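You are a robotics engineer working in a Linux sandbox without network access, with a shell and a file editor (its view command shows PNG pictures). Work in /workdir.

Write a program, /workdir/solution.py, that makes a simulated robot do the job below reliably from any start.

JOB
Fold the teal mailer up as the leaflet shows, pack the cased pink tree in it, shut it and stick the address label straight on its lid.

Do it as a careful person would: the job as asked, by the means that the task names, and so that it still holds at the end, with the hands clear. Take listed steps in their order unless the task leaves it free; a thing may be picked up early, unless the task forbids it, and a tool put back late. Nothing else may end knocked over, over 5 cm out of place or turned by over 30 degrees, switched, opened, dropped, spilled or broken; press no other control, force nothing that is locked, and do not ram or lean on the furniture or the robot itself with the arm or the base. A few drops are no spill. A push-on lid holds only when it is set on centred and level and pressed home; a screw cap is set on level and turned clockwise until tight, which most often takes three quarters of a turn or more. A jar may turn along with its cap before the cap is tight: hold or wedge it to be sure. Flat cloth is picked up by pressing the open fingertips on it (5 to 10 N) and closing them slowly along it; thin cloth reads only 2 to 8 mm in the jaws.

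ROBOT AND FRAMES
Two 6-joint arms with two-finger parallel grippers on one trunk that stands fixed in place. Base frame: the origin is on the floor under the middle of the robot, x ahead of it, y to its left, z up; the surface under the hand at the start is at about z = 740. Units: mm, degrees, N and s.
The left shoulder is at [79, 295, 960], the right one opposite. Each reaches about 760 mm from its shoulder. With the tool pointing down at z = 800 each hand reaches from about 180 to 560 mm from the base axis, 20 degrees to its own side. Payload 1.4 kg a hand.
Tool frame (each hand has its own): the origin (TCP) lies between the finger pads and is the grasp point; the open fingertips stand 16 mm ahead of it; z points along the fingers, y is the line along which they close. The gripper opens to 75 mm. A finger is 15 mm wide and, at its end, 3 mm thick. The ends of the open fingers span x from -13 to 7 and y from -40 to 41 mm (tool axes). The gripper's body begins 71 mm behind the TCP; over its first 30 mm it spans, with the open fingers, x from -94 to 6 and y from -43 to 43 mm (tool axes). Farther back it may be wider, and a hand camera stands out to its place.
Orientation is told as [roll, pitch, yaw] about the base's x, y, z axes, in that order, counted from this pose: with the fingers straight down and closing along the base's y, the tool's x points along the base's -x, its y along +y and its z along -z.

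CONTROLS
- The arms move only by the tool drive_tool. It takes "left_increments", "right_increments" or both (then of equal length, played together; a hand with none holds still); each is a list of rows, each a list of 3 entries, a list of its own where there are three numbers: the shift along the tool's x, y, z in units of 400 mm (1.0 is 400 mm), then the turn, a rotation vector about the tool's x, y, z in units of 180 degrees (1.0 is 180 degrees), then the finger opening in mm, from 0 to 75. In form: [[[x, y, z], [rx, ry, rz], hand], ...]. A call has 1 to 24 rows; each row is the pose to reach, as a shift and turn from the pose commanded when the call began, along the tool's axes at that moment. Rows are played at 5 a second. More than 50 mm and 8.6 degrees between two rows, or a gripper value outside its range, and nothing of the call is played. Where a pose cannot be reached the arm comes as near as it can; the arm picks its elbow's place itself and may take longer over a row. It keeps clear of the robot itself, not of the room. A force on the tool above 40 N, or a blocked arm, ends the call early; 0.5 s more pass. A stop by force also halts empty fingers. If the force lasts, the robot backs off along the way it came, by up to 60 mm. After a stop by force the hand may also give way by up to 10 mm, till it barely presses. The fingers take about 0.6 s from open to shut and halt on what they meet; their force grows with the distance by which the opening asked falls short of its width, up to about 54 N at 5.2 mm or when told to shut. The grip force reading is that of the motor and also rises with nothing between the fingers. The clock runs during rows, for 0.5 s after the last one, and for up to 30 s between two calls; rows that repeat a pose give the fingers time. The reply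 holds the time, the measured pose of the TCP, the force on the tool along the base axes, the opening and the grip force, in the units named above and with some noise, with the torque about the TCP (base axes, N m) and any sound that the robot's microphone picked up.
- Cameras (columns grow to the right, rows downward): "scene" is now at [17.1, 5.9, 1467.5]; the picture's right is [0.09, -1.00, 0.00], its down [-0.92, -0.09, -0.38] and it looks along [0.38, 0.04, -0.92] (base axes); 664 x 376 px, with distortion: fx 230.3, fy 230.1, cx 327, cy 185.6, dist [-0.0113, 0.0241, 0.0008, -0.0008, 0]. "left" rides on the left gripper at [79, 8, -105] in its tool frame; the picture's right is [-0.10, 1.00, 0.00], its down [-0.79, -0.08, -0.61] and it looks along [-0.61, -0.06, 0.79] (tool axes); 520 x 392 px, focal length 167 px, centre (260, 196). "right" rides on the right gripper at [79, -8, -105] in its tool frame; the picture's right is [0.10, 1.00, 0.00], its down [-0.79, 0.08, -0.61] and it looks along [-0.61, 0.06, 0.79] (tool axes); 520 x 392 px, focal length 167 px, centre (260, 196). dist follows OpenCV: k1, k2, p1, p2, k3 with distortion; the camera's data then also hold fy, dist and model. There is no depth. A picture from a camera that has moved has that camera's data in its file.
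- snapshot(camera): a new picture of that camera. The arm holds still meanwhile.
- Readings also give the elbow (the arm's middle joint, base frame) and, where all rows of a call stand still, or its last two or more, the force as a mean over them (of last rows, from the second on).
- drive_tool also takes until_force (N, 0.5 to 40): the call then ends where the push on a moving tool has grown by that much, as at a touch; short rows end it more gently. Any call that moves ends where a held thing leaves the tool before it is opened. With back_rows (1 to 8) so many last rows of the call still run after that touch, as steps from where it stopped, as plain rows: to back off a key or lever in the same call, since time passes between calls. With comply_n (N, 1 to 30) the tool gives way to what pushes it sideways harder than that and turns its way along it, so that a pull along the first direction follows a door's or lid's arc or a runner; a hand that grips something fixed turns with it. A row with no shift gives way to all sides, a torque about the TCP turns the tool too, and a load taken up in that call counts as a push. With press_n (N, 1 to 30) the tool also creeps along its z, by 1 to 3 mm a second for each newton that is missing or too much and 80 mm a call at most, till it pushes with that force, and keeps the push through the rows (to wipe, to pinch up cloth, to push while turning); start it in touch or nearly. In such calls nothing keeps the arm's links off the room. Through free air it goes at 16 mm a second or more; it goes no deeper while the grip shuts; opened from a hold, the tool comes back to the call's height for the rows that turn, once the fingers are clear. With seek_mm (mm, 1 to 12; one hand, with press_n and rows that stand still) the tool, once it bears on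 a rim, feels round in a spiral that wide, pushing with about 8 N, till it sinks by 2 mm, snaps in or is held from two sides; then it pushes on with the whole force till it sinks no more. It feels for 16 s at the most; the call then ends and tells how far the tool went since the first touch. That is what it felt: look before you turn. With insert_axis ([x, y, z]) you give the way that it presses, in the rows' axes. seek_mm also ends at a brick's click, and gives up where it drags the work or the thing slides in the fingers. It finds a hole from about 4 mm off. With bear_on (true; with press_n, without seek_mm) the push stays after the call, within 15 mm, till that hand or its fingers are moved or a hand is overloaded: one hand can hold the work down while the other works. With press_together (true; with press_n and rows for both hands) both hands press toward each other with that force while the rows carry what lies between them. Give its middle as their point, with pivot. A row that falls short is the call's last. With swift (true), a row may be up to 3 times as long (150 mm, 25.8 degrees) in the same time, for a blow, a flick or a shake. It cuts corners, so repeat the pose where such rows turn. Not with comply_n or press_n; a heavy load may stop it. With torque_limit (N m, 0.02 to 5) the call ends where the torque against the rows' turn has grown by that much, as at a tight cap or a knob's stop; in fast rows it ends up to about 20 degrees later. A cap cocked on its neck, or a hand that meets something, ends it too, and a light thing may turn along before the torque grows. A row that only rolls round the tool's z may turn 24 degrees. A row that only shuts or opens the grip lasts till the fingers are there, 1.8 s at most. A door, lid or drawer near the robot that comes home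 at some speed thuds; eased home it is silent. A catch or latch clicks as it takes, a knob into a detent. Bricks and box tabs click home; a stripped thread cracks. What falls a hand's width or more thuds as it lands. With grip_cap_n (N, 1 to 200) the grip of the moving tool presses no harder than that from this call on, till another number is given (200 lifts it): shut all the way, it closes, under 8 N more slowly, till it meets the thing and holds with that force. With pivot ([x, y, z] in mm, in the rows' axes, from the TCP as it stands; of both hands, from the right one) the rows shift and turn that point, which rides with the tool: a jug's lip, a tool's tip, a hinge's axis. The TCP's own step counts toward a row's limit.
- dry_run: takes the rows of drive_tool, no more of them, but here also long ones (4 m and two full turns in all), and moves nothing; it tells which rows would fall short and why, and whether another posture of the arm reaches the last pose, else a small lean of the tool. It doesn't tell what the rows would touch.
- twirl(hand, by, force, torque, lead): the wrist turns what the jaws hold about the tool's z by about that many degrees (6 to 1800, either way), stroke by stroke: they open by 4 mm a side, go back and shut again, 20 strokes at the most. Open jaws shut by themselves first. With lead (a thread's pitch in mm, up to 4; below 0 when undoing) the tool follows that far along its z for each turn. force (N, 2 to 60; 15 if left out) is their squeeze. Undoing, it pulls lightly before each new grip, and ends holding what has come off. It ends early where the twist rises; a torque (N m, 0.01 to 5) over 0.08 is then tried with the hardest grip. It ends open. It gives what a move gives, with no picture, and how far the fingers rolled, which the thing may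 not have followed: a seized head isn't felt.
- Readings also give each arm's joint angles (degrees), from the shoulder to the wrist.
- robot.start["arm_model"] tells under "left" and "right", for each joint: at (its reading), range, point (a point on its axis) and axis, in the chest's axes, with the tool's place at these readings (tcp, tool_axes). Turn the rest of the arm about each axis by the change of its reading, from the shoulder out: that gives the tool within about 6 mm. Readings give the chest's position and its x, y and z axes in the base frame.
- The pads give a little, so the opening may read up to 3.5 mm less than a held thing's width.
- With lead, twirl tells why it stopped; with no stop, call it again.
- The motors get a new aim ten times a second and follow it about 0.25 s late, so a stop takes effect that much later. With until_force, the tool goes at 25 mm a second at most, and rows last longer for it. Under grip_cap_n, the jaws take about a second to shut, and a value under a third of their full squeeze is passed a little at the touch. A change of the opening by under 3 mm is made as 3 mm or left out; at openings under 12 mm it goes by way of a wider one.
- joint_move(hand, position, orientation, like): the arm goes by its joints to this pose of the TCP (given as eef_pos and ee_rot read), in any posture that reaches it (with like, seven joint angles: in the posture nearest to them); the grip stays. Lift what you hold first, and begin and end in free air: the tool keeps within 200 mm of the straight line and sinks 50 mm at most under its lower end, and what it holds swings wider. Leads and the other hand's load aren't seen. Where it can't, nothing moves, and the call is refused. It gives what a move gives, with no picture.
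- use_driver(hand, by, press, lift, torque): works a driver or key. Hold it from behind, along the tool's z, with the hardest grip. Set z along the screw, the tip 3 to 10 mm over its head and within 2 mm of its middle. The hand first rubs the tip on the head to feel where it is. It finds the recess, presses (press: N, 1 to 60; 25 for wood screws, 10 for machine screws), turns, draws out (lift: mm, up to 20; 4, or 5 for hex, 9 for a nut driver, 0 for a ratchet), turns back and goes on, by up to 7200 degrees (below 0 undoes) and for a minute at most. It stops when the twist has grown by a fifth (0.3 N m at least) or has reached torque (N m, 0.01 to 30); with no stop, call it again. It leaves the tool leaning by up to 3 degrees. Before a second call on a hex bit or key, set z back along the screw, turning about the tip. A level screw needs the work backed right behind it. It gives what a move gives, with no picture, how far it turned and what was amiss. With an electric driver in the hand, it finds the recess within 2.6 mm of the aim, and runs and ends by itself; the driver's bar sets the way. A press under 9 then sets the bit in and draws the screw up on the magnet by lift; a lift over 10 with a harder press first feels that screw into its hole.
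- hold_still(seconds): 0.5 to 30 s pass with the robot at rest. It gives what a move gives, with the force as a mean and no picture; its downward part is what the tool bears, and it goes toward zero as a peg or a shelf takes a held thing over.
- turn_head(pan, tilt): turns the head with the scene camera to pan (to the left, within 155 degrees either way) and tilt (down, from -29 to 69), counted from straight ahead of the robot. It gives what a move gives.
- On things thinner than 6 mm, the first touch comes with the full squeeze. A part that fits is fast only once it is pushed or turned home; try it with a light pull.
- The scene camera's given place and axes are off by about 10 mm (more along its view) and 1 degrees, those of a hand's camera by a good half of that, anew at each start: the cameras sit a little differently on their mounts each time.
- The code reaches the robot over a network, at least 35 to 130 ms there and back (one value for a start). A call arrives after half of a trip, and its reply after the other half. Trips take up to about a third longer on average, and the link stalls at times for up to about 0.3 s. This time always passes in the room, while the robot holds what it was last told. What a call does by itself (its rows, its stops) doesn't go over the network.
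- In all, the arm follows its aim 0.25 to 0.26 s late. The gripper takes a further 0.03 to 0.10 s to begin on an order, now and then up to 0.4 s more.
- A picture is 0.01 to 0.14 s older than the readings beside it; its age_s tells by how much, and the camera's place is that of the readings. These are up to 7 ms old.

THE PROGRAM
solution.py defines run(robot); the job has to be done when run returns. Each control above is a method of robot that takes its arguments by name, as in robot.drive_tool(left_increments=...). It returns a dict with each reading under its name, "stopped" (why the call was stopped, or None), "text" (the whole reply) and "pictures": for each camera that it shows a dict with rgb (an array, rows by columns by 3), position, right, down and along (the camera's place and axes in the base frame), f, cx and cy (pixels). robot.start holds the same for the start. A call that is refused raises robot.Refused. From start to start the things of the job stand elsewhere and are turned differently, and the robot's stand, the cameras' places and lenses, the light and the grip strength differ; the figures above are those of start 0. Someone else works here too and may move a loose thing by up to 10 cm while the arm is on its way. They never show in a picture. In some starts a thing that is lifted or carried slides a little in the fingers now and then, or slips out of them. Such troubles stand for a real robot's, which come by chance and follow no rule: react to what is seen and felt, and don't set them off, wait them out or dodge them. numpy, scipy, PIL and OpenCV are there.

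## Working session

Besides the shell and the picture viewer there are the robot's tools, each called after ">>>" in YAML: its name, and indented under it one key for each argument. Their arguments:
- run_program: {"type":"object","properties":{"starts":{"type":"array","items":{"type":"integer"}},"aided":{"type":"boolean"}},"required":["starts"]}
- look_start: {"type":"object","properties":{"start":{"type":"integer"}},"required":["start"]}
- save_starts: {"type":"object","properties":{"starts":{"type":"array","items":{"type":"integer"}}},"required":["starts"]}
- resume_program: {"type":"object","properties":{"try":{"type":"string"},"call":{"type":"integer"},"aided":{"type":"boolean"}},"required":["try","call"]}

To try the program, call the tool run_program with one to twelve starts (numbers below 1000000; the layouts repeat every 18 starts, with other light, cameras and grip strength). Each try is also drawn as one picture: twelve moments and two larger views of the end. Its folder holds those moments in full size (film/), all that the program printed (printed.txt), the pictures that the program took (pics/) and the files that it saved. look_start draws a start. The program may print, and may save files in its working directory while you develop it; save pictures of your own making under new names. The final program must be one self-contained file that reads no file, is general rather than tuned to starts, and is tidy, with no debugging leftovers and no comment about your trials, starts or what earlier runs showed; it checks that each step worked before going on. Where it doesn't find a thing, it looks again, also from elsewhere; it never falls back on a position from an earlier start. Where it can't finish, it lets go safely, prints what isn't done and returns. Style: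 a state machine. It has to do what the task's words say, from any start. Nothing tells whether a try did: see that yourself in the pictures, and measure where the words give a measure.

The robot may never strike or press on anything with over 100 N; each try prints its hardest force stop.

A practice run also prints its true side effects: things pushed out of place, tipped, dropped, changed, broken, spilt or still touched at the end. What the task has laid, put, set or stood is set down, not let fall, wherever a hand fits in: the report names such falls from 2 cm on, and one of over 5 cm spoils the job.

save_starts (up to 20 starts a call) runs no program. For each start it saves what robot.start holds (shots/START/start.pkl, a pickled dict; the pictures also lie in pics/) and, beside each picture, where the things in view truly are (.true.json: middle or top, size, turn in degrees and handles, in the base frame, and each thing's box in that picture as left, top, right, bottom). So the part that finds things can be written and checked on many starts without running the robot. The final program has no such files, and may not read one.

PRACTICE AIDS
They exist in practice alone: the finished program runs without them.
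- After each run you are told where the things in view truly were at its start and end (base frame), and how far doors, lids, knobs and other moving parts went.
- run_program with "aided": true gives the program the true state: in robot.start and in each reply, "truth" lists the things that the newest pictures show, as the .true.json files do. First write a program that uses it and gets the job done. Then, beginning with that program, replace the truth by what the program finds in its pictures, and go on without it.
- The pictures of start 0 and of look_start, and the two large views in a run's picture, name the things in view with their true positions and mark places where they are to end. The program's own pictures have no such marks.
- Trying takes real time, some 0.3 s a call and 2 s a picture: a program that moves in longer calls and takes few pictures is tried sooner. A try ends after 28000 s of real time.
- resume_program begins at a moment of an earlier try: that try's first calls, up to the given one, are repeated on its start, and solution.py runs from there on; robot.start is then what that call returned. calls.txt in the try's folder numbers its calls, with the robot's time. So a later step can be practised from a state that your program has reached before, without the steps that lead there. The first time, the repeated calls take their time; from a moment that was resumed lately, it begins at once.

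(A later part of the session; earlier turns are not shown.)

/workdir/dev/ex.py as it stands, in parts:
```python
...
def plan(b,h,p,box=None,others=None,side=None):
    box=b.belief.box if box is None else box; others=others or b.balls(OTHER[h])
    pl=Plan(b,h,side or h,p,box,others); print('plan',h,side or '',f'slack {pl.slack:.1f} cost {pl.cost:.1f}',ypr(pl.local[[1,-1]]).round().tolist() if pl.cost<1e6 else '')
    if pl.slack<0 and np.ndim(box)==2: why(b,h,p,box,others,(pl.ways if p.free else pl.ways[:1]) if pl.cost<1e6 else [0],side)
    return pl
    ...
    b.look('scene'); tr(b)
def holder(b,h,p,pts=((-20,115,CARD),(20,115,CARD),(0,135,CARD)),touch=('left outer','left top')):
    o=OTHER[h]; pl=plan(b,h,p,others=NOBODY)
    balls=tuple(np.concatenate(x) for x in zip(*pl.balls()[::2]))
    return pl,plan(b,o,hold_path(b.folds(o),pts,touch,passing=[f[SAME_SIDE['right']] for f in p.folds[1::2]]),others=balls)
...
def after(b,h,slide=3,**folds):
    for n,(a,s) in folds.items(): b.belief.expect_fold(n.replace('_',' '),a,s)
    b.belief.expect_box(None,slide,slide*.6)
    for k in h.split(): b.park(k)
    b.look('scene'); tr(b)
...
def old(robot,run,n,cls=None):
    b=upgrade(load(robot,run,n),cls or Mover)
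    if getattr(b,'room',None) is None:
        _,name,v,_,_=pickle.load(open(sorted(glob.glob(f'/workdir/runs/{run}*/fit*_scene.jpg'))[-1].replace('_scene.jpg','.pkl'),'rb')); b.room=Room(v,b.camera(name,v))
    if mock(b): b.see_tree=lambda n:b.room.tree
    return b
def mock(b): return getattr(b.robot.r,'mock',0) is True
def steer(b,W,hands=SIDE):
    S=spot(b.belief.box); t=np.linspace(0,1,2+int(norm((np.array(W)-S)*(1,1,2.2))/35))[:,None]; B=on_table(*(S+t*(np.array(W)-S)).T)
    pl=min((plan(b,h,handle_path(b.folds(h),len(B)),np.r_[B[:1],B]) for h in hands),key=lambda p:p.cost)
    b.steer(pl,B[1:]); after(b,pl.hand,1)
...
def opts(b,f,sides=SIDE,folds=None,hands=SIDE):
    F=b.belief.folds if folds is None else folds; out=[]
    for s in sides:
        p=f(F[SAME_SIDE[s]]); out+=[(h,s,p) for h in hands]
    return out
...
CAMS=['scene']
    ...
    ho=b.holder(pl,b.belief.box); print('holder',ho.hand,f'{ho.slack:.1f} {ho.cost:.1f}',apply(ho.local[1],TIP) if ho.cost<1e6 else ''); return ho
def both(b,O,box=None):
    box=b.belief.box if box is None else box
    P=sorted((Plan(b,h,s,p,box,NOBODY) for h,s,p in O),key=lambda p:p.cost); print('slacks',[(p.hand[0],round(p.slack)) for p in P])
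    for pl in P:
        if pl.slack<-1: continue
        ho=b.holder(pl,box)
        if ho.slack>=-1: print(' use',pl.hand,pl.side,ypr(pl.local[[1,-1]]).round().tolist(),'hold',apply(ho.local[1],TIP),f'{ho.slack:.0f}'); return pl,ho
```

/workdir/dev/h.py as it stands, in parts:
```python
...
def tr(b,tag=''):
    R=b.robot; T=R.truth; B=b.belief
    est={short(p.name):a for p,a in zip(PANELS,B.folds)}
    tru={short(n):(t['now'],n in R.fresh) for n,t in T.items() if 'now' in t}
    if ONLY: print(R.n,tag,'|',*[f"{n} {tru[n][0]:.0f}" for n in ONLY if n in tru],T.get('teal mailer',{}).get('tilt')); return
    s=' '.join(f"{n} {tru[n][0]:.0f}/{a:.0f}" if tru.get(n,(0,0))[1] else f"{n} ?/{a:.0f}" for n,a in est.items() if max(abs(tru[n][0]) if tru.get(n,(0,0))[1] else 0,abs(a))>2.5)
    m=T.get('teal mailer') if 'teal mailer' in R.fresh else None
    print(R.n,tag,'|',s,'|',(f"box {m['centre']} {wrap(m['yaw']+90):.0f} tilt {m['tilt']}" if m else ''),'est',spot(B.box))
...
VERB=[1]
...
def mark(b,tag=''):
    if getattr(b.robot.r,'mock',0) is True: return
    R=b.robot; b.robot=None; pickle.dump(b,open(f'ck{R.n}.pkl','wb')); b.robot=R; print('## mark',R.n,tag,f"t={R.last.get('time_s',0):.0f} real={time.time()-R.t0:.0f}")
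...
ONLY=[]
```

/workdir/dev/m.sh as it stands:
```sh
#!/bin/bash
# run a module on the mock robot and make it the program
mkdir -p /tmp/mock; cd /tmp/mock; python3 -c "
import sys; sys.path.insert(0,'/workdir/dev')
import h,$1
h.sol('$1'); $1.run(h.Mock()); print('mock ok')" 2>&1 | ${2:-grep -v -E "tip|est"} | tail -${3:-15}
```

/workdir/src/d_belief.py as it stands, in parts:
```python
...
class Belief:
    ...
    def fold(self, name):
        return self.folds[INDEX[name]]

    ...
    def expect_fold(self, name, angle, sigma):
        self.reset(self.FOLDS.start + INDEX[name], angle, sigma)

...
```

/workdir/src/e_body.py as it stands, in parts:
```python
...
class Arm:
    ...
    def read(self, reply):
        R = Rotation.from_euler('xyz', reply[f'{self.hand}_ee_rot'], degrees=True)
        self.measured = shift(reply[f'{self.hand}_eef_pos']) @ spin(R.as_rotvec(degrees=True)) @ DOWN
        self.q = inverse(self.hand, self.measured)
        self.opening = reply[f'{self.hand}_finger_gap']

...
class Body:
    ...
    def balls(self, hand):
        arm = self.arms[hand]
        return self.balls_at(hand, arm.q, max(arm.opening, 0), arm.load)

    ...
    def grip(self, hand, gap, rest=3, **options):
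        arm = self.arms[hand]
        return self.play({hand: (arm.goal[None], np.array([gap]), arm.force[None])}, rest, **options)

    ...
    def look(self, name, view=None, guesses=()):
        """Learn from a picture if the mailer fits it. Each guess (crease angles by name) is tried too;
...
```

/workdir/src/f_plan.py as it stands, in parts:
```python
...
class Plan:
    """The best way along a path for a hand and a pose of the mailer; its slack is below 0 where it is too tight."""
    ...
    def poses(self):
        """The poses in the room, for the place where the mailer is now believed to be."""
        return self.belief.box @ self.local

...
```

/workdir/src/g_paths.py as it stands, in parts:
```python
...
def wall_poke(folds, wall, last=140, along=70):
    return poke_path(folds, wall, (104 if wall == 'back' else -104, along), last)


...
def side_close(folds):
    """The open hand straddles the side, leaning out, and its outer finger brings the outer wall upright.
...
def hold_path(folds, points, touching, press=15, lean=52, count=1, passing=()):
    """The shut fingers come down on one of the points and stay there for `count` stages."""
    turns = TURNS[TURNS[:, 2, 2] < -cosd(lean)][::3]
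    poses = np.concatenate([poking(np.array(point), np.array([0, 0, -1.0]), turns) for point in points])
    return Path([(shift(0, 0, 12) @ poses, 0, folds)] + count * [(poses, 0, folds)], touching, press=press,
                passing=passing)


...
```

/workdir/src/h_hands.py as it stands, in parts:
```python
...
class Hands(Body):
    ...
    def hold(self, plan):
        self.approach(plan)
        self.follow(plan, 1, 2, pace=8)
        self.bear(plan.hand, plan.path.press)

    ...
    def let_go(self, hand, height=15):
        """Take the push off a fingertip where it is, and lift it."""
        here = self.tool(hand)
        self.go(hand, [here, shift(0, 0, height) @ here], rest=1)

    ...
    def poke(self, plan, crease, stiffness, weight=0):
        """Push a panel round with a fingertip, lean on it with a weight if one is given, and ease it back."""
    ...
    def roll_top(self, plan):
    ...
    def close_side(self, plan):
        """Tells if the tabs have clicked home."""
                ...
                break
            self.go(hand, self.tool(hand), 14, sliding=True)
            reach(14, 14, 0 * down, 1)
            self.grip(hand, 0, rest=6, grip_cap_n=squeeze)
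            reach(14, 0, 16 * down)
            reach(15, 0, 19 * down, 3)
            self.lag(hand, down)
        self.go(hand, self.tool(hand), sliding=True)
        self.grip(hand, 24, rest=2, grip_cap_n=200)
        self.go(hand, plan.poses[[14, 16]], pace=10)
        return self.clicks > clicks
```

```bash
cd /workdir; for f in x6 x7 x8 x10 x11 x12 t28; do echo "## $f"; cat dev/$f.py; done; sed -n 1,254p src/c_sight.py
```

```text
## x6
from ex import *
import json
def truth_of(robot):
    T={t['name']:t for t in robot.start['truth']}
    return T
def keep(b,name,tag):
    v=b.snapshot(name); R=b.robot; b.robot=None; pickle.dump((b,name,v,R.truth,R.fresh),open(f'{tag}.pkl','wb')); b.robot=R; return v
def run(robot):
    b=Hands(Logged(robot)); VERB[0]=0; T=b.robot.truth
    for h,s in SIDE.items():
        b.travel(h,posed((420,250*s,1020),pitch=-45)); shots=[]
        for g in (0,40,75):
            b.grip(h,g); shots.append((b.snapshot(h),b.arms[h].opening))
        b.arms[h].mount,sh=fit_mount(b.arms[h].given_mount,shots)
        if sh<.8: print('mount',sh)
        b.park(h)
    v=keep(b,'scene','scene0'); sc,W=find_blank(v,v.given,lambda p:p[:,0]<185); b.belief.expect_box(W); b.look('scene',v)
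    c=apply(b.belief.box,(30,0,0))
    for h,s in SIDE.items():
        for x,y,z,yaw,pitch,roll in ((20,60,150,-20,-10,0),(-20,60,110,-80,-15,20),(0,30,100,-80,-15,-25),(20,40,90,30,-10,-20),(30,0,80,-20,-30,25),(-40,90,90,-120,0,0)):
            M=posed(c+(x,s*y,z),s*yaw,pitch,s*roll)
            q=b.belief.joints(h,M)
            if joint_margin(q)<5 or b.clearance(h,q,75).min()<10: continue
            b.travel(h,M); b.look(h)
        b.park(h)
    keep(b,'scene','scene1'); mark(b)
    for h,n,dy in (('left','cased pink tree',0),('right','address label',90)):
        t=T[n]; P=np.array(t['centre'])
        for k,z in enumerate((150,75)):
            M=np.array([posed(P+(0,0,z),t['yaw']+dy+f,p,r) for f in (0,180) for p in (0,-15,15,-30,30,-45) for r in (0,-15,15,-30,30)])
            q=b.belief.joints(h,M); ok=(joint_margin(q)>5)&(b.clearance(h,q,75).min(-1)>8)
            if not ok.any(): print('none',n,z); continue
            b.travel(h,M[np.argmax(ok*(2-M[:,2,2]))]); keep(b,h,f'{h}{k}')
        b.park(h)
## x7
from ex import *
def run(robot):
    b=old(robot,'047',212); VERB[0]=0; B=b.belief; h='left'
    print(spot(b.room.tree),spot(b.room.feeder),spot(b.room.leaflet),b.room.edge)
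    for P in b.lay_bys()[::5]:
        print('try',spot(P))
        if b.case_plan(P): break
    b.move_case(P); b.park('left'); snap(b); print(b.robot.truth.get('cased pink tree')); mark(b,'parked')
    VERB[0]=2
    for last in (138,125,110,95,80):
        p=back_roll(b.folds(h),last)
        if Plan(b,h,h,p,B.box,NOBODY).slack>=0: break
    print('last',last)
    pl,ho=holder(b,h,p)
    b.hold(ho); b.roll(pl,lever=58); b.let_go(ho.hand)
    after(b,'left right',4,back=(rest_angle(last),8),lid=(3,5),left_wing=(5,8)); mark(b,'back')
## x8
from ex import *
def run(robot):
    b=old(robot,'050',277); VERB[0]=0; B=b.belief
    steer(b,(380,-60,20))
    pl=best(b,opts(b,lambda f:back_roll(f,140)))
    ho=holder2(b,pl); b.hold(ho); b.roll(pl,'back',3.4); b.let_go(ho.hand)
    after(b,'left right',3,back=(80,8),lid=(3,5),left_wing=(5,8)); mark(b,'back')
    steer(b,(380,60,0)); mark(b,'steered'); VERB[0]=2
    for w in ('back','front'):
        pl=best(b,opts(b,lambda f:ear_poke(f,w),['left'])); ho=holder2(b,pl)
        b.hold(ho); b.poke(pl,f'left {w} ear',1.8); b.let_go(ho.hand)
        after(b,'left right',2,**{f'left_{w}_ear':(80,10)}); mark(b,w)
## x10
from ex import *
def run(robot):
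    b=old(robot,'025',39); VERB[0]=0; B=b.belief; ONLY[:]='Louter Ltop Linner Router Rtop Rinner'.split()
    for h in ('left','right','left'):
        pl=best(b,opts(b,side_pinch,[h],None,[h])); print(b.pinch(pl)); b.snapshot(h); tr(b)
        B.expect_fold(f'{h} top',18,8); B.expect_fold(f'{h} inner',5,8); B.expect_box(None,2,1); b.look(h); b.park(h); b.look('scene'); print(B.folds)
## x11
from ex import *
LOCK=lambda s:{f'{s}_outer':(90,1),f'{s}_top':(80,2),f'{s}_inner':(100,2),'front':(85,2),'back':(85,2),f'{s}_front_ear':(90,1),f'{s}_back_ear':(90,1)}
def side(b,s):
    B=b.belief; S=s[0].upper(); ONLY[:]=f'front back {S}fear {S}bear {S}outer {S}top {S}inner'.split(); CAMS[:]=['scene']
    pl,ho=both(b,opts(b,top_roll,[s],None,[s])); b.hold(ho); b.roll_top(pl)
    B.expect_fold(f'{s} outer',26,6); B.expect_fold(f'{s} top',57,5); B.expect_fold(f'{s} inner',14,5); b.look(s); b.look('scene'); tr(b); mark(b,'rolled')
    pl=plan(b,s,side_close(b.folds(s))); VERB[0]=2; CAMS[:]=['scene',OTHER[s]]
    print(b.close_side(pl)); VERB[0]=0; b.let_go(ho.hand); after(b,'left right',2,**LOCK(s)); mark(b,s)
def run(robot):
    b=old(robot,'067',460); VERB[0]=0; B=b.belief; ONLY[:]='front back Lfear Lbear Rfear Rbear'.split()
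    B.expect_fold('front',85,1)
    for s,w in (('left','back'),('left','front'),('right','front'),('right','back')):
        pl,ho=both(b,opts(b,lambda f:ear_poke(f,w),[s]))
        b.hold(ho); b.poke(pl,f'left {w} ear',1.5); b.let_go(ho.hand)
        after(b,'left right',2,**{f'{s}_{w}_ear':(82,6)})
    mark(b,'ears'); B.expect_fold('front',83,1)
    steer(b,(380,0,-8)); side(b,"left"); steer(b,(390,10,5)); side(b,"right")
## x12
from ex import *
def run(robot):
    b=old(robot,'064',560); B=b.belief; ONLY[:]='front back Lfear Lbear Louter Ltop Linner'.split(); h='left'
    pl=plan(b,h,side_close(b.folds(h))); VERB[0]=2; CAMS[:]=['scene','right']
    print(b.close_side(pl)); VERB[0]=0; b.let_go('right')
    after(b,'left right',2,left_outer=(90,1),left_top=(80,2),left_inner=(100,2),front=(84,2),back=(84,2),left_front_ear=(90,1),left_back_ear=(90,1))
    mark(b,'end')
## t28
from ex import *
b=old(Mock(),'067',460); h='left'; B=b.belief
for n in ('left front ear','left back ear','right front ear','right back ear'): B.expect_fold(n,82,1)
B.expect_fold('front',84,1)
for h in SIDE:
  p=top_roll(b.folds(h)); t=time.time()
  for yaw in (-30,-15,0,15,30,45):
    print(h,yaw,*[' '.join(f"{max(Plan(b,h,h,p,on_table(x,y*SIDE[h],yaw*SIDE[h]),NOBODY).slack,-9):3.0f}" for y in (-100,-50,0,50,100))+' |' for x in (320,360,400,440)])
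  print(p.slack[0].round())
from scipy.optimize import least_squares
from b_mailer import *

# ---------------------------------------------------------------------------
# Pictures
# ---------------------------------------------------------------------------


class View:
    """A picture with its lens, the pose given for its camera, and its colours balanced."""

    def __init__(self, picture):
        self.given = shift(picture['position'])
        self.given[:3, :3] = np.c_[picture['right'], picture['down'], picture['along']]
        self.focal = np.array([picture['f'], picture.get('fy', picture['f'])])
        self.centre = np.array([picture['cx'], picture['cy']])
        self.lens = picture.get('dist', (0, 0, 0, 0, 0))
        rgb = np.asarray(picture['rgb'], np.float32)
        self.size = np.array(rgb.shape[1::-1])
        top, spread = rgb.max(2), np.ptp(rgb, axis=2)
        grey = rgb[(spread < 0.3 * top) & (top > 70) & (top < 240)]
        if len(grey) > 2000:
            rgb = rgb / np.median(grey / grey.mean(1, keepdims=True), 0)
        self.rgb, self.light = rgb, rgb.mean(2)
        self.teal = rgb[..., 1:].mean(2) - rgb[..., 0]

    def project(self, camera, points):
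        p = apply(inv(camera), points)
        x, y = np.moveaxis(p[..., :2] / np.maximum(p[..., 2:], 1e-3), -1, 0)
        k1, k2, p1, p2, k3 = self.lens
        r = np.minimum(x * x + y * y, 4)
        k = 1 + k1 * r + k2 * r * r + k3 * r ** 3
        return self.centre + self.focal * vec(x * k + 2 * p1 * x * y + p2 * (r + 2 * x * x),
                                              y * k + 2 * p2 * x * y + p1 * (r + 2 * y * y))

    def shows(self, pixels, border=3):
        return ((pixels > border) & (pixels < self.size - 1 - border)).all(-1)

    def across(self, camera, points, tangents, outward):
        """Pixels of points on a rim, and the rim's outward normals in the picture."""
        u = self.project(camera, points)
        t = unit(self.project(camera, points + 0.1 * tangents) - u)
        n = vec(t[:, 1], -t[:, 0])
        scale = 10 * ((self.project(camera, points + 0.1 * outward) - u) * n).sum(1)
        return u, n * np.sign(scale)[:, None], np.maximum(abs(scale), 1e-3)


def sample(image, pixels):
    pixels = np.clip(pixels, -1e4, 1e4).astype(np.float32)
    return cv2.remap(image, pixels[..., 0], pixels[..., 1], cv2.INTER_LINEAR, borderMode=cv2.BORDER_REPLICATE)


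def profiles(image, pixels, normals, offsets):
    """The image along each normal, smoothed along the rim."""
    line = pixels[:, None] + normals[:, None] * offsets[:, None]
    side = vec(-normals[:, 1], normals[:, 0])[:, None]
    return sum(sample(image, line + k * side) for k in (-1, 0, 1)) / 3


def fall(profile):
    """How much a profile of half-pixel steps drops at each of them."""
    drop = np.zeros_like(profile)
    drop[:, 2:-2] = (profile[:, :-4] + profile[:, 1:-3] - profile[:, 3:-1] - profile[:, 4:]) / 2
    return drop


def peak(values, best, offsets):
    rows, best = np.arange(len(best)), best.clip(1, len(offsets) - 2)
    a, b, c = (values[rows, best + k] for k in (-1, 0, 1))
    return offsets[best] + np.clip(0.25 * (a - c) / np.minimum(a - 2 * b + c, -1e-6), -0.5, 0.5)


# ---------------------------------------------------------------------------
# Where a hand's camera sits, from the outline of its fingers
# ---------------------------------------------------------------------------

FINGER_BACK = np.array([(-53, 23), (-44, 19.5), (-32, 14.7), (-20, 9.7), (-10, 6), (-2, 4.8), (5, 3.6),
                        (12, 2.4), (16, 1.7)]).T
FINGER_SLOPE = np.array([(-32, -43.6), (-20, -35.5), (-10, -29.5), (0, -23), (8, -17.1), (14, -10.6)]).T


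def finger_outline(gap):
    """Points on the fingers' outline as the camera sees it, with tangents and outward directions."""
    rows, half = [], 0.52 * gap
    for s in (1, -1):
        for z in np.arange(14, -50, -2.0):
            below, here, above = np.interp([z - 0.5, z, z + 0.5], *FINGER_BACK)
            rows.append([(6 + (16 - z) / 64, s * (half + here), z), (0, s * (below - above), -1), (0, s, 0)])
        rows += 6 * [[(6, s * (half + 0.85), 16), (0, 1, 0), (0, 0, 1)]]
        if gap > 60:
            rows += [[(np.interp(z, *FINGER_SLOPE), s * half, z), (-1, 0, -1), (-1, 0, 0)]
                     for z in np.arange(10, -30, -2.0)]
            rows += [[(x, s * (half + 23), -62), (1, 0, 0), (0, 0, -1)] for x in np.arange(4, -15, -2.0)]
    return np.array(rows, float).transpose(1, 0, 2)


def fit_mount(nominal, shots):
    """The camera's true pose on the tool, and the share of the outline that agrees with it."""
    def attempt(d):
        for reach in (12, 8, 5, 3, 2, 2):
            offsets, found = np.arange(-reach - 2, reach + 2.1, 0.5), []
            for view, gap in shots:
                points, tangents, outward = finger_outline(gap)
                u, n, _ = view.across(nominal @ nudge(d), points, tangents, outward)
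                rise = -fall(profiles(view.light, u, n, offsets))
                edge = u + n * peak(rise, rise.argmax(1), offsets)[:, None]
                found.append((view, points, edge, n, rise.max(1) > 20))

            def misses(d):
                return np.concatenate([np.where(seen, ((view.project(nominal @ nudge(d), p) - edge) * n).sum(1), 9)
                                       for view, p, edge, n, seen in found])

            d = least_squares(lambda d: np.r_[misses(d), d[3:] / 0.4], d, loss='cauchy',
                              f_scale=max(0.3, reach / 8), max_nfev=12).x
        return np.mean(abs(misses(d)) < 0.7), nominal @ nudge(d)

    share, mount = max((attempt(np.array([0, 0, z, 0, 0, 0.0])) for z in (-12, 0, 12)), key=lambda a: a[0])
    return mount, share


# ---------------------------------------------------------------------------
# Fitting the mailer's rims to a picture
# ---------------------------------------------------------------------------

def ray_entry(planes, eye, rays):
    """Where rays enter a convex body, in ray lengths (inf for a miss), and by which plane."""
    slope = rays @ planes[:, :3].T
    t = -(planes[:, 3] + planes[:, :3] @ eye) / np.where(slope == 0, 1e-12, slope)
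    inward, leave = np.where(slope < 0, t, -np.inf), np.where(slope >= 0, t, np.inf).min(1)
    enter = inward.max(1)
    return np.where((enter < leave) & (leave > 0), enter, np.inf), inward.argmax(1)


def first_card(frames, eye, points):
    """Along rays through points: distance (1 at the point), the panel met, and if by a face."""
    depth, which, face = np.full(len(points), np.inf), np.full(len(points), -1), np.zeros(len(points), bool)
    for i, (panel, M) in enumerate(zip(PANELS, frames)):
        t, plane = ray_entry(panel.planes, apply(inv(M), eye), (points - eye) @ M[:3, :3])
        nearer = t < depth
        depth[nearer], which[nearer], face[nearer] = t[nearer], i, plane[nearer] < 2
    return depth, which, face


def behind_balls(eye, points, centres, radii):
    rays, offsets = unit(points - eye), centres - eye
    outside = norm(offsets) > radii + 8
    offsets, radii = offsets[outside], radii[outside]
    along = rays @ offsets.T
    return ((along > 0) & (along < norm(points - eye)[:, None] + radii)
            & (norm(offsets) ** 2 - along ** 2 < (radii + 2) ** 2)).any(1)


class Rims:
    """The rims of teal faces that a camera, posed in the mailer's frame, ought to show."""

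    def __init__(self, view, camera, folds, balls):
        self.view, self.camera, self.frames = view, camera, folded(folds)
        eye = camera[:3, 3]
        height = (apply(inv(self.frames), eye)[:, 2] - CARD / 2)[RIM_PANEL]
        M = self.frames[RIM_PANEL]
        points = apply(M, RIM + vec(0, 0, CARD * (height > 0)))
        outward = np.einsum('nij,nj->ni', M[:, :3, :3], RIM_NORMAL)
        u, n, scale = view.across(camera, points, np.cross(M[:, :3, 2], outward), outward)
        k = np.flatnonzero(view.shows(u) & (apply(inv(camera), points)[:, 2] > 20) & (scale > 0.16)
                           & (abs(height) > 0.12 * norm(points - eye)))
        k = k[~behind_balls(eye, points[k], *balls)]
        step = outward[k] / scale[k, None]
        _, inner, inner_face = first_card(self.frames, eye, points[k] - 2.2 * step)
        depth, _, outer_face = first_card(self.frames, eye, points[k] + 1.1 * step)
        k = k[(inner == RIM_PANEL[k]) & inner_face & (~outer_face | RIM_IN_SLOT[k] & (scale[k] > 0.5))
              & (depth > 0.97)]
        self.points, self.pixels, self.normals, self.panel = points[k], u[k], n[k], RIM_PANEL[k]

    def jacobian(self, about):
        """Pixels that each sample moves outward as the camera is nudged and the creases turn."""
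        slope = vec(*[100 * ((self.view.project(self.camera, self.points + 0.01 * e) - self.pixels)
                             * self.normals).sum(1) for e in np.eye(3)])
        J = np.c_[-slope, -np.radians(np.cross(self.points - about, slope)), np.zeros((len(slope), len(PANELS)))]
        for i, (panel, M) in enumerate(zip(PANELS, self.frames)):
            moment = np.cross(self.points - apply(M, panel.pivot), slope)
            J[:, 6 + i] = np.radians(moment @ (M[:3, :3] @ panel.axis)) * RIDES_ON[self.panel, i]
        return J

    def search(self, reach):
        """Offsets to the nearest clear step from teal to something else, and where there is one."""
        offsets = np.arange(-np.ceil(reach.max()) - 4, np.ceil(reach.max()) + 4.1, 0.5)
        teal, light = (profiles(image, self.pixels, self.normals, offsets)
                       for image in (self.view.teal, self.view.light))
        drop, inside = fall(teal), np.roll(teal, 4, 1)
        outside = np.minimum(np.roll(teal, -2, 1), np.roll(teal, -4, 1))
        step = ((drop >= np.roll(drop, 1, 1)) & (drop > np.roll(drop, -1, 1)) & (drop > 0.15 * inside)
                & (inside > np.maximum(0.4 * np.roll(light, 4, 1), 8)) & (outside < 0.62 * inside)
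                & (abs(offsets) <= reach[:, None]))
        score = step * np.minimum(2 * drop / np.maximum(inside, 1), 1) * np.exp(-1.4 * (offsets / reach[:, None]) ** 2)
        return peak(drop, score.argmax(1), offsets), score.max(1) > 0


class Fit:
    """The change of the camera's pose and of the crease angles that best explains a picture."""

    def __init__(self, view, camera, folds, prior, about, hiders, rounds=9):
        self.change, self.spread, self.share = np.zeros(len(prior)), prior, 0.0
        self.rims, self.agrees = None, np.zeros(0, bool)
        change, doubt, known = np.zeros(len(prior)), prior, inv(prior)
        for _ in range(rounds):
            moved = nudge(change, about)
            rims = Rims(view, moved @ camera, folds + change[6:], hiders(moved))
            if len(rims.panel) < 10:
                return
            J = rims.jacobian(about + change[:3])
            reach = np.clip(2.5 * np.sqrt(np.einsum('ni,ij,nj->n', J, doubt, J)), 2, 45)
            offset, found = rims.search(reach)
            step = np.zeros(len(prior))
            for narrow in (0.6, 0.36, 0.24, 0.15, 0.12, 0.12):
                width = np.maximum(reach * narrow, 0.6)
                weight = found / (1 + ((offset - J @ step) / width) ** 2) ** 2 / (4 * width ** 2)
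                information = (J.T * weight) @ J + known
                step = np.linalg.solve(information, (J.T * weight) @ offset - known @ change)
            change = change + step
            doubt = 3 * inv(information) + 0.3 * doubt
        self.change, self.spread, self.rims = change, inv(information), rims
        self.agrees = found & (abs(offset - J @ step) < 1.2)
        self.share = self.agrees.mean()

    def support(self, name):
        """How many rim samples of a panel agree with the picture, and how many ought to."""
        own = self.rims.panel == INDEX[name] if self.rims else np.zeros(0, bool)
        return int(self.agrees[own].sum()), int(own.sum())


def top_view(view, camera, image, cells, height=TABLE):
    """An image laid flat on a level plane, and where the picture covers it."""
    pixels = view.project(camera, vec(cells[..., 0], cells[..., 1], height))
    return sample(image, pixels), view.shows(pixels, 1)


def find_blank(view, camera, hidden):
    """Pose of the flat blank: its outline is tried at every place and turn on a top view."""
    cell = 5.0
    cells = vec(*np.meshgrid(np.arange(-150, 1000, cell), np.arange(-650, 650, cell), indexing='ij'))
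    share, covered = top_view(view, camera, view.teal / np.maximum(view.light, 20), cells)
    unseen = ~covered | hidden(vec(cells[..., 0], cells[..., 1], TABLE).reshape(-1, 3)).reshape(covered.shape)
    evidence = np.where(unseen, 0, np.where(share > 0.4, 1, -1)).astype(np.float32)
    best = (-np.inf, None)
    for yaw in range(-180, 180, 2):
        stencil = np.zeros((131, 131), np.uint8)
        for panel in PANELS:
            corners = carry(spin(0, 0, yaw), panel.corners)[:, 1::-1] / cell + 65
            cv2.fillConvexPoly(stencil, np.rint(16 * corners).astype(np.int32), 1, shift=4)
        stencil = 2.0 * stencil - cv2.dilate(stencil, np.ones((7, 7), np.uint8))
        score = cv2.matchTemplate(evidence, stencil.astype(np.float32), cv2.TM_CCORR) / abs(stencil).sum()
        i, j = np.unravel_index(score.argmax(), score.shape)
        best = max(best, (score[i, j], on_table(*cells[i + 65, j + 65], yaw)), key=lambda b: b[0])
    return best
```

```bash
cd /workdir; sed -i 's/steer(b,(380,0,-8)); side(b,"left"); steer(b,(390,10,5))/steer(b,(380,-25,-8)); side(b,"left"); steer(b,(400,10,8))/' dev/x11.py; sed -i 's/if pl.slack<-1: continue/if pl.slack<-2.5: continue/; s/if ho.slack>=-1: print/if ho.slack>=-2: print/' dev/ex.py; time dev/m.sh x11 "grep -v est" 40
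```

```text
slacks [('l', 2), ('r', -99)]
 use left left [[15.0, 20.0, -40.0], [15.0, -30.0, -50.0]] hold [   4.7 -132.1    7.3] 7
489  | None
slacks [('l', 2), ('r', -99)]
 use left left [[105.0, 30.0, -20.0], [75.0, 30.0, -10.0]] hold [   4.7 -132.1    7.3] 7
518  | None
slacks [('l', 3), ('r', 0)]
 use right right [[-75.0, 20.0, 40.0], [-45.0, 20.0, 40.0]] hold [-15.3 112.1   7.3] 4
547  | None
slacks [('r', 2), ('l', -99)]
 use right right [[0.0, 10.0, 40.0], [-30.0, 10.0, 60.0]] hold [-15.3 112.1   7.3] 4
576  | None
plan left  slack 34.5 cost 0.1 [[-90.0, -10.0, 7.0], [-90.0, -10.0, 7.0]]
plan right  slack 34.4 cost 0.0 [[90.0, -10.0, -7.0], [90.0, -10.0, -7.0]]
594  | None
slacks [('l', 0)]
 use left left [[0.0, -22.0, -58.0], [-0.0, -22.0, 2.0]] hold [   2.9 -130.5    7.3] 7
631  | None
plan left  slack 6.1 cost 0.1 [[-0.0, -40.0, -42.0], [-0.0, -40.0, 0.0]]
False
678  | None
plan left  slack 34.5 cost 0.0 [[-90.0, -10.0, 5.0], [-90.0, -10.0, 5.0]]
plan right  slack 34.5 cost 0.0 [[90.0, -10.0, -5.0], [90.0, -10.0, -5.0]]
696  | None
slacks [('r', 1)]
 use right right [[-0.0, -28.0, 58.0], [-0.0, -28.0, -2.0]] hold [-1.6 80.5 66.1] 3
733  | None
plan right  slack 13.5 cost 0.1 [[0.0, -30.0, 42.0], [-0.0, -30.0, 0.0]]
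False
780  | None
mock ok
real	1m16.281s
user	1m14.278s
sys	0m2.347s
```

>>> resume_program:
  try: "067_start8"
  call: 460
  aided: true

```text
start 8: the program crashed; ended at 1210 s after 239 calls; force stops 0; side effects: post box left inner is still touched; picture: runs/068_start8/film.png
truly, at the start (base frame, mm): teal mailer middle [401.0, 14.0, 741.0], turned -96.0 degrees; cased pink tree middle [578.0, 191.0, 760.0], turned 142.0 degrees; teal mailer inside top [405.0, 14.0, 743.0], turned -96.0 degrees; address label middle [566.0, -280.0, 815.0], turned -73.0 degrees; orange carnelian tree middle [371.0, 485.0, 772.0], turned -90.0 degrees; yellow citrine tree middle [406.0, 425.0, 772.0], turned -90.0 degrees; purple amethyst tree middle [451.0, 485.0, 772.0], turned -90.0 degrees; blue sodalite tree middle [486.0, 425.0, 772.0], turned -90.0 degrees; stepped side middle [483.0, 551.0, 850.0], turned -90.0 degrees; stepped side middle [483.0, 599.0, 850.0], turned -90.0 degrees; slotted block middle [484.0, 575.0, 750.0], turned -90.0 degrees; green aventurine tree middle [536.0, 485.0, 772.0], turned -90.0 degrees; new roller middle [531.0, -750.0, 766.0], turned -90.0 degrees; roller cradle middle [531.0, -745.0, 752.0], turned -90.0 degrees; red garnet tree middle [571.0, 425.0, 772.0], turned -90.0 degrees; teal mailer left inner wall middle [421.0, 195.0, 741.0], turned to 0.0 degrees (shut 90.0, open 0.0)
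truly, at the end (base frame, mm): teal mailer middle [312.0, 376.0, 902.0], turned -71.0 degrees; cased pink tree middle [641.0, 347.0, 760.0], turned 179.0 degrees; address label middle [566.0, -280.0, 815.0], turned -73.0 degrees; teal mailer left wall top middle [300.0, 435.0, 1034.0], turned to 25.9 degrees (shut 90.0, open 0.0); teal mailer left outer wall middle [297.0, 430.0, 1002.0], turned to 26.8 degrees (shut 90.0, open 0.0); teal mailer left inner wall middle [308.0, 432.0, 1064.0], turned to -7.1 degrees (shut 90.0, open 0.0); teal mailer left front ear middle [279.0, 383.0, 999.0], turned to 81.0 degrees (shut 90.0, open 0.0); teal mailer left back ear middle [346.0, 426.0, 988.0], turned to 76.9 degrees (shut 90.0, open 0.0); teal mailer left lid wing middle [423.0, 400.0, 1032.0], turned to 0.5 degrees (shut 90.0, open 0.0); teal mailer front wall middle [272.0, 324.0, 928.0], turned to 78.1 degrees (shut 90.0, open 0.0); teal mailer back wall middle [382.0, 392.0, 907.0], turned to 77.1 degrees (shut 90.0, open 0.0); teal mailer lid middle [441.0, 347.0, 951.0], turned to 0.4 degrees (shut 90.0, open 0.0); teal mailer right front ear middle [313.0, 284.0, 853.0], turned to 78.7 degrees (shut 90.0, open 0.0); teal mailer right back ear middle [380.0, 326.0, 840.0], turned to 77.1 degrees (shut 90.0, open 0.0); teal mailer tuck flap middle [497.0, 304.0, 994.0], turned to 0.0 degrees (shut 90.0, open 0.0); teal mailer right outer wall middle [335.0, 310.0, 807.0], turned to 2.1 degrees (shut 90.0, open 0.0)
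truly, parts that move: teal mailer left inner wall turns from 90 (shut) to 0 (open) degrees: 0 at the start, -14.4 to 38 on the way, -7.1 at the end; teal mailer left lid wing turns from 90 (shut) to 0 (open) degrees: 0.5 at the start, 0.5 to 0.5 on the way, 0.5 at the end; teal mailer left front ear turns from 90 (shut) to 0 (open) degrees: -0.9 at the start, -0.9 to 141.9 on the way, 81 at the end; teal mailer left wall top turns from 90 (shut) to 0 (open) degrees: 1.1 at the start, 1 to 93.2 on the way, 25.9 at the end; teal mailer left outer wall turns from 90 (shut) to 0 (open) degrees: -0 at the start, -0 to 87.9 on the way, 26.8 at the end; teal mailer left back ear turns from 90 (shut) to 0 (open) degrees: 0 at the start, -27 to 134.8 on the way, 76.9 at the end; teal mailer front wall turns from 90 (shut) to 0 (open) degrees: 84.7 at the start, 78.1 to 86.1 on the way, 78.1 at the end; teal mailer back wall turns from 90 (shut) to 0 (open) degrees: 80.3 at the start, 77.1 to 147.2 on the way, 77.1 at the end
ack 79 Lfear 81 Lbear 77 Louter 35 Ltop 54 Linner 14 13
658 lag -0.6 push 2.2 gap 75.0 tip [-0.9 61.9 75.1] | front 81 back 78 Lfear 81 Lbear 77 Louter 34 Ltop 54 Linner 14 14
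663 lag -5.9 push 1.3 gap 53.0 tip [-6.  74.8 41.7] | front 80 back 77 Lfear 83 Lbear 82 Louter 64 Ltop 52 Linner 31 10
666 lag -5.1 push 1.3 gap 52.4 tip [-6.3 77.3 29.6] | front 80 back 77 Lfear 84 Lbear 83 Louter 68 Ltop 50 Linner 32 6
669 lag -5.3 push 0.8 gap 52.4 tip [-6.3 77.4 29.4] | front 80 back 77 Lfear 84 Lbear 83 Louter 68 Ltop 50 Linner 33 6
672 lag -5.4 push 0.9 gap 51.6 tip [-6.2 80.9 20.6] | front 80 back 77 Lfear 84 Lbear 83 Louter 67 Ltop 49 Linner 35 3
675 lag -5.4 push 0.8 gap 51.6 tip [-6.2 81.  20.6] | front 80 back 77 Lfear 84 Lbear 83 Louter 67 Ltop 49 Linner 35 3
678 lag -4.3 push 0.8 gap 50.8 tip [-5.9 84.6 17.7] | front 80 back 77 Lfear 83 Lbear 82 Louter 65 Ltop 48 Linner 38 2
681 lag -4.3 push 0.8 gap 50.8 tip [-5.9 84.6 17.7] | front 80 back 77 Lfear 83 Lbear 82 Louter 65 Ltop 48 Linner 38 2
684 lag -1.7 push 0.9 gap 42.4 tip [-4.5 96.3 21.5] | front 80 back 77 Lfear 82 Lbear 81 Louter 61 Ltop 57 Linner 21 0
687 lag 0.9 push 0.8 gap 41.2 tip [-3.7 96.3 24.1] | front 80 back 77 Lfear 82 Lbear 81 Louter 62 Ltop 58 Linner 17 0
False
   fit 695 scene 0.00 0
695  | front 78 back 77 Lfear 81 Lbear 77 Louter 27 Ltop 25 Linner -7 56
## mark 695 left t=1202 real=558
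plan left  slack 34.5 cost 0.0 [[-90.0, -10.0, 5.0], [-90.0, -10.0, 5.0]]
plan right  slack 34.5 cost 0.0 [[90.0, -10.0, -5.0], [90.0, -10.0, -5.0]]
   fit 698 right 0.00 0
   fit 699 scene 0.00 0
Traceback (most recent call last):
  File "/workdir/dev/x11.py", line 17, in run
    steer(b,(380,-25,-8)); side(b,"left"); steer(b,(400,10,8)); side(b,"right")
                                           ~~~~~^^^^^^^^^^^^^^
  File "/workdir/dev/ex.py", line 81, in steer
    b.steer(pl,B[1:]); after(b,pl.hand,1)
    ~~~~~~~^^^^^^^^^^
  File "/workdir/src/h_hands.py", line 120, in steer
    self.take_card(plan)
    ~~~~~~~~~~~~~~^^^^^^
  File "/workdir/src/h_hands.py", line 106, in take_card
    self.approach(plan)
    ~~~~~~~~~~~~~^^^^^^
  File "/workdir/src/h_hands.py", line 33, in approach
    raise Trouble('the mailer is not as it should be')
e_body.Trouble: the mailer is not as it should be
```

```bash
cd /workdir; cat runs/068_start8/printed.txt | cut -c1-200 | head -90; ls runs/068_start8 runs/068_start8/film | head -80 | tr '\n' ' '
```

```text
slacks [('l', 2), ('r', -99)]
 use left left [[15.0, 20.0, -40.0], [15.0, -30.0, -50.0]] hold [   4.7 -132.1    7.3] 7
491  | front 85 back 80 Lfear -1 Lbear 77 Rfear -1 Rbear -12 0
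slacks [('l', 2), ('r', -99)]
 use left left [[105.0, 30.0, -20.0], [75.0, 30.0, -10.0]] hold [  21.1 -109.7    7.3] 4
522  | front 79 back 80 Lfear 81 Lbear 77 Rfear -1 Rbear -12 0
slacks [('l', 3), ('r', 0)]
 use right right [[-75.0, 20.0, 40.0], [-45.0, 20.0, 40.0]] hold [  2.9 130.5   7.3] 4
553  | front 80 back 80 Lfear 81 Lbear 77 Rfear 79 Rbear -12 0
slacks [('r', 2), ('l', -99)]
 use right right [[15.0, 0.0, 50.0], [-30.0, -0.0, 60.0]] hold [  2.9 130.5   7.3] 4
582  | front 80 back 79 Lfear 81 Lbear 77 Rfear 79 Rbear 78 0
## mark 582 ears t=1051 real=311
plan left  slack 34.5 cost 0.0 [[-90.0, -10.0, 7.0], [-90.0, -10.0, 7.0]]
plan right  slack 34.3 cost 0.0 [[90.0, -10.0, -7.0], [90.0, -10.0, -7.0]]
600  | front 81 back 79 Lfear 81 Lbear 77 Rfear 79 Rbear 78 0
slacks [('l', 0)]
 use left left [[0.0, -22.0, -58.0], [-0.0, -22.0, 2.0]] hold [   2.9 -130.5    7.3] 5
634  | front 81 back 79 Lfear 81 Lbear 77 Louter 22 Ltop 54 Linner 14 0
## mark 634 rolled t=1141 real=455
plan left  slack 9.9 cost 0.1 [[-0.0, -30.0, -42.0], [-0.0, -30.0, 0.0]]
   fit 637 left 0.78 379
637  | front 81 back 79 Lfear 81 Lbear 77 Louter 22 Ltop 54 Linner 14 0
646 lag -4.9 push 1.8 gap 75.0 tip [ 5.1 99.  60.9] | front 81 back 79 Lfear 81 Lbear 77 Louter 30 Ltop 54 Linner 14 4
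649 lag -2.1 push 1.2 gap 75.0 tip [ 3.3 88.5 70. ] | front 81 back 79 Lfear 81 Lbear 77 Louter 32 Ltop 54 Linner 14 8
652 lag 6.4 push 0.9 gap 75.0 tip [ 3.8 82.4 71.4] | front 81 back 79 Lfear 81 Lbear 77 Louter 42 Ltop 54 Linner 14 6
655 lag 2.0 push 1.8 gap 75.0 tip [-0.9 64.5 74.3] | front 81 back 79 Lfear 81 Lbear 77 Louter 35 Ltop 54 Linner 14 13
658 lag -0.6 push 2.2 gap 75.0 tip [-0.9 61.9 75.1] | front 81 back 78 Lfear 81 Lbear 77 Louter 34 Ltop 54 Linner 14 14
663 lag -5.9 push 1.3 gap 53.0 tip [-6.  74.8 41.7] | front 80 back 77 Lfear 83 Lbear 82 Louter 64 Ltop 52 Linner 31 10
666 lag -5.1 push 1.3 gap 52.4 tip [-6.3 77.3 29.6] | front 80 back 77 Lfear 84 Lbear 83 Louter 68 Ltop 50 Linner 32 6
669 lag -5.3 push 0.8 gap 52.4 tip [-6.3 77.4 29.4] | front 80 back 77 Lfear 84 Lbear 83 Louter 68 Ltop 50 Linner 33 6
672 lag -5.4 push 0.9 gap 51.6 tip [-6.2 80.9 20.6] | front 80 back 77 Lfear 84 Lbear 83 Louter 67 Ltop 49 Linner 35 3
675 lag -5.4 push 0.8 gap 51.6 tip [-6.2 81.  20.6] | front 80 back 77 Lfear 84 Lbear 83 Louter 67 Ltop 49 Linner 35 3
678 lag -4.3 push 0.8 gap 50.8 tip [-5.9 84.6 17.7] | front 80 back 77 Lfear 83 Lbear 82 Louter 65 Ltop 48 Linner 38 2
681 lag -4.3 push 0.8 gap 50.8 tip [-5.9 84.6 17.7] | front 80 back 77 Lfear 83 Lbear 82 Louter 65 Ltop 48 Linner 38 2
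684 lag -1.7 push 0.9 gap 42.4 tip [-4.5 96.3 21.5] | front 80 back 77 Lfear 82 Lbear 81 Louter 61 Ltop 57 Linner 21 0
687 lag 0.9 push 0.8 gap 41.2 tip [-3.7 96.3 24.1] | front 80 back 77 Lfear 82 Lbear 81 Louter 62 Ltop 58 Linner 17 0
False
   fit 695 scene 0.00 0
695  | front 78 back 77 Lfear 81 Lbear 77 Louter 27 Ltop 25 Linner -7 56
## mark 695 left t=1202 real=558
plan left  slack 34.5 cost 0.0 [[-90.0, -10.0, 5.0], [-90.0, -10.0, 5.0]]
plan right  slack 34.5 cost 0.0 [[90.0, -10.0, -5.0], [90.0, -10.0, -5.0]]
   fit 698 right 0.00 0
   fit 699 scene 0.00 0
Traceback (most recent call last):
  File "/workdir/dev/x11.py", line 17, in run
    steer(b,(380,-25,-8)); side(b,"left"); steer(b,(400,10,8)); side(b,"right")
                                           ~~~~~^^^^^^^^^^^^^^
  File "/workdir/dev/ex.py", line 81, in steer
    b.steer(pl,B[1:]); after(b,pl.hand,1)
    ~~~~~~~^^^^^^^^^^
  File "/workdir/src/h_hands.py", line 120, in steer
    self.take_card(plan)
    ~~~~~~~~~~~~~~^^^^^^
  File "/workdir/src/h_hands.py", line 106, in take_card
    self.approach(plan)
    ~~~~~~~~~~~~~^^^^^^
  File "/workdir/src/h_hands.py", line 33, in approach
    raise Trouble('the mailer is not as it should be')
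e_body.Trouble: the mailer is not as it should be
runs/068_start8: calls.txt ck582.pkl ck634.pkl ck695.pkl film film.png fit462.pkl fit462_right.jpg fit470.pkl fit470_left.jpg fit491.pkl fit491_scene.jpg fit493.pkl fit493_right.jpg fit502.pkl fit502_left.jpg fit522.pkl fit522_scene.jpg fit524.pkl fit524_left.jpg fit533.pkl fit533_right.jpg fit553.pkl fit553_scene.jpg fit555.pkl fit555_left.jpg fit561.pkl fit561_right.jpg fit582.pkl fit582_scene.jpg fit585.pkl fit585_left.jpg fit600.pkl fit600_scene.jpg fit602.pkl fit602_right.jpg fit612.pkl fit612_left.jpg fit620.pkl fit620_left.jpg fit633.pkl fit633_left.jpg fit634.pkl fit634_scene.jpg fit637.pkl fit637_left.jpg fit695.pkl fit695_scene.jpg fit698.pkl fit698_right.jpg fit699.pkl fit699_scene.jpg pics printed.txt solution.py  runs/068_start8/film: 00_730s.png 01_852s.png 02_915s.png 03_993s.png 04_1077s.png 05_1162s.png 06_1165s.png 07_1173s.png 08_1179s.png 09_1183s.png 10_1187s.png 11_1210s.png 
```

View /workdir/runs/068_start8/film.png

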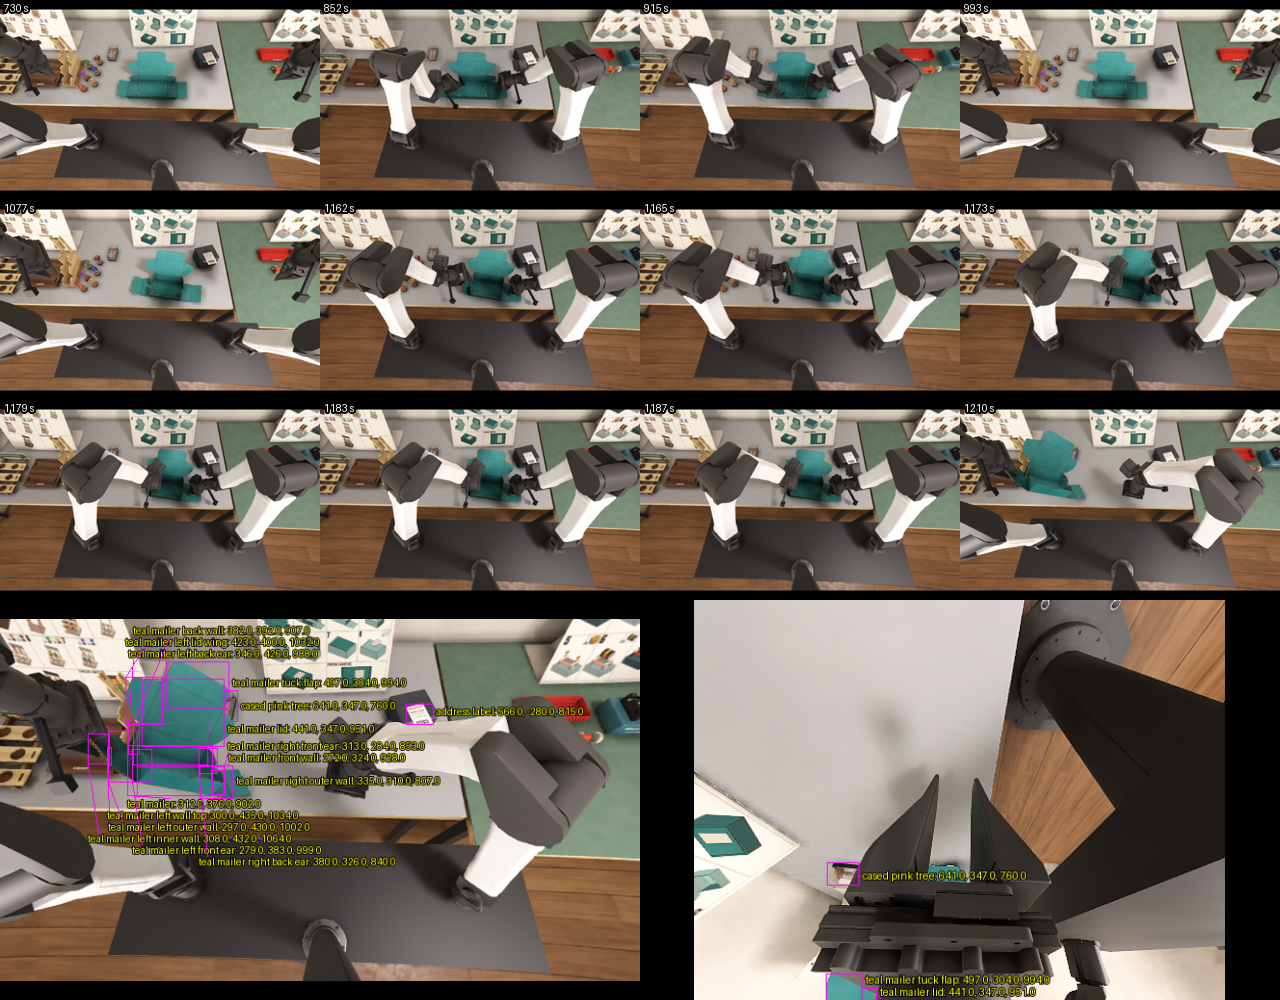

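```bash
cd /workdir; grep -h "hold \[" runs/06[456]*/printed.txt | head -5; python3 - <<'E'
import re
p='src/j_mover.py'; s=open(p).read()
a=s.index('    def holder(')
s=s[:a]+'''    def holder(self, plan, box, firm=False):
        """A plan for the other hand to hold the mailer down meanwhile: on the bottom or a locked side, or, unless
        the hold has to be firm against tipping, on a side that lies flat."""
        folds, points = self.belief.folds, [(0, y, CARD) for y in (-45, -20, 20, 45)]
        for side, s in SIDE.items():
            if np.ptp(plan.path.folds[:, SAME_SIDE[plan.side][INDEX[f'{side} inner']]]) == 0:
                if self.belief.fold(f'{side} outer') < 8 and not firm:
                    points += [(-20, 115 * s, CARD), (20, 115 * s, CARD), (0, 135 * s, CARD)]
                elif self.belief.fold(f'{side} inner') > 80 and not firm:
                    points += [(x, 84.7 * s, WALL) for x in (-30, 0)]
        touching = ['bottom'] + [f'{side} {part}' for side in SIDE for part in ('outer', 'top', 'inner') if not firm]
        path = hold_path(folds, points, touching, passing=plan.path.folds[1::2, SAME_SIDE[plan.side]])
        others = [np.concatenate(part) for part in zip(*plan.balls()[::2])]
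        return Plan(self, OTHER[plan.hand], 'left', path, box, tuple(others))
'''
open(p,'w').write(s)
p='src/h_hands.py'; s=open(p).read()
s=s.replace('''        self.grip(hand, 24, rest=2, grip_cap_n=200)
        self.go(hand, plan.poses[[14, 16]], pace=10)
''','''        if self.clicks > clicks:
            self.grip(hand, 24, rest=2, grip_cap_n=200)
            self.go(hand, plan.poses[[14, 16]], pace=10)
        else:
            self.grip(hand, 75, rest=4, grip_cap_n=200)
            self.go(hand, plan.poses[[9, 7, 4, 1, 0]], pace=10)
''')
open(p,'w').write(s)
p='dev/ex.py'; s=open(p).read()
s=s.replace('def both(b,O,box=None):','def both(b,O,box=None,firm=False):').replace('ho=b.holder(pl,box)\n        if ho','ho=b.holder(pl,box,firm)\n        if ho')
open(p,'w').write(s)
E
cat > dev/x11.py <<'E'
from ex import *
LOCK=lambda s:{f'{s}_outer':(90,1),f'{s}_top':(80,2),f'{s}_inner':(100,2),'front':(85,2),'back':(85,2),f'{s}_front_ear':(90,1),f'{s}_back_ear':(90,1)}
def side(b,s):
    B=b.belief; S=s[0].upper(); ONLY[:]=f'front back {S}fear {S}bear {S}outer {S}top {S}inner'.split(); CAMS[:]=['scene']
    pl,ho=both(b,opts(b,top_roll,[s],None,[s]),firm=True); b.hold(ho); b.roll_top(pl)
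    B.expect_fold(f'{s} outer',26,6); B.expect_fold(f'{s} top',57,5); B.expect_fold(f'{s} inner',14,5); b.look(s); b.look('scene'); tr(b); mark(b,'rolled')
    pl=plan(b,s,side_close(b.folds(s))); VERB[0]=2; CAMS[:]=['scene']
    ok=b.close_side(pl); print(ok); VERB[0]=0; b.let_go(ho.hand); after(b,'left right',2,**LOCK(s)); mark(b,s); return ok or mock(b)
def run(robot):
    b=old(robot,'068',582); VERB[0]=0; B=b.belief; ONLY[:]='front back Lfear Lbear Rfear Rbear'.split()
    for w in ('back','front'):
        B.expect_fold(w,79,2)
        pl,ho=both(b,opts(b,lambda f:wall_poke(f,w,97,30)))
        b.hold(ho); b.poke(pl,w,3); b.let_go(ho.hand)
        after(b,'left right',2,**{w:(85,3)})
    mark(b,'nudged'); B.expect_fold('front',84,1)
    steer(b,(380,-25,-8))
    if side(b,"left"): steer(b,(400,10,8)); side(b,"right")
E
time dev/m.sh x11 "grep -v est" 40
```

```text
Traceback (most recent call last):
  File "<string>", line 4, in <module>
    h.sol('x11'); x11.run(h.Mock()); print('mock ok')
                  ~~~~~~~^^^^^^^^^^
  File "/workdir/dev/x11.py", line 13, in run
    pl,ho=both(b,opts(b,lambda f:wall_poke(f,w,97,30)))
    ^^^^^
TypeError: cannot unpack non-iterable NoneType object
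slacks [('r', -3), ('l', -3), ('l', -3), ('r', -99)]
real	0m3.602s
user	0m3.505s
sys	0m0.291s
```

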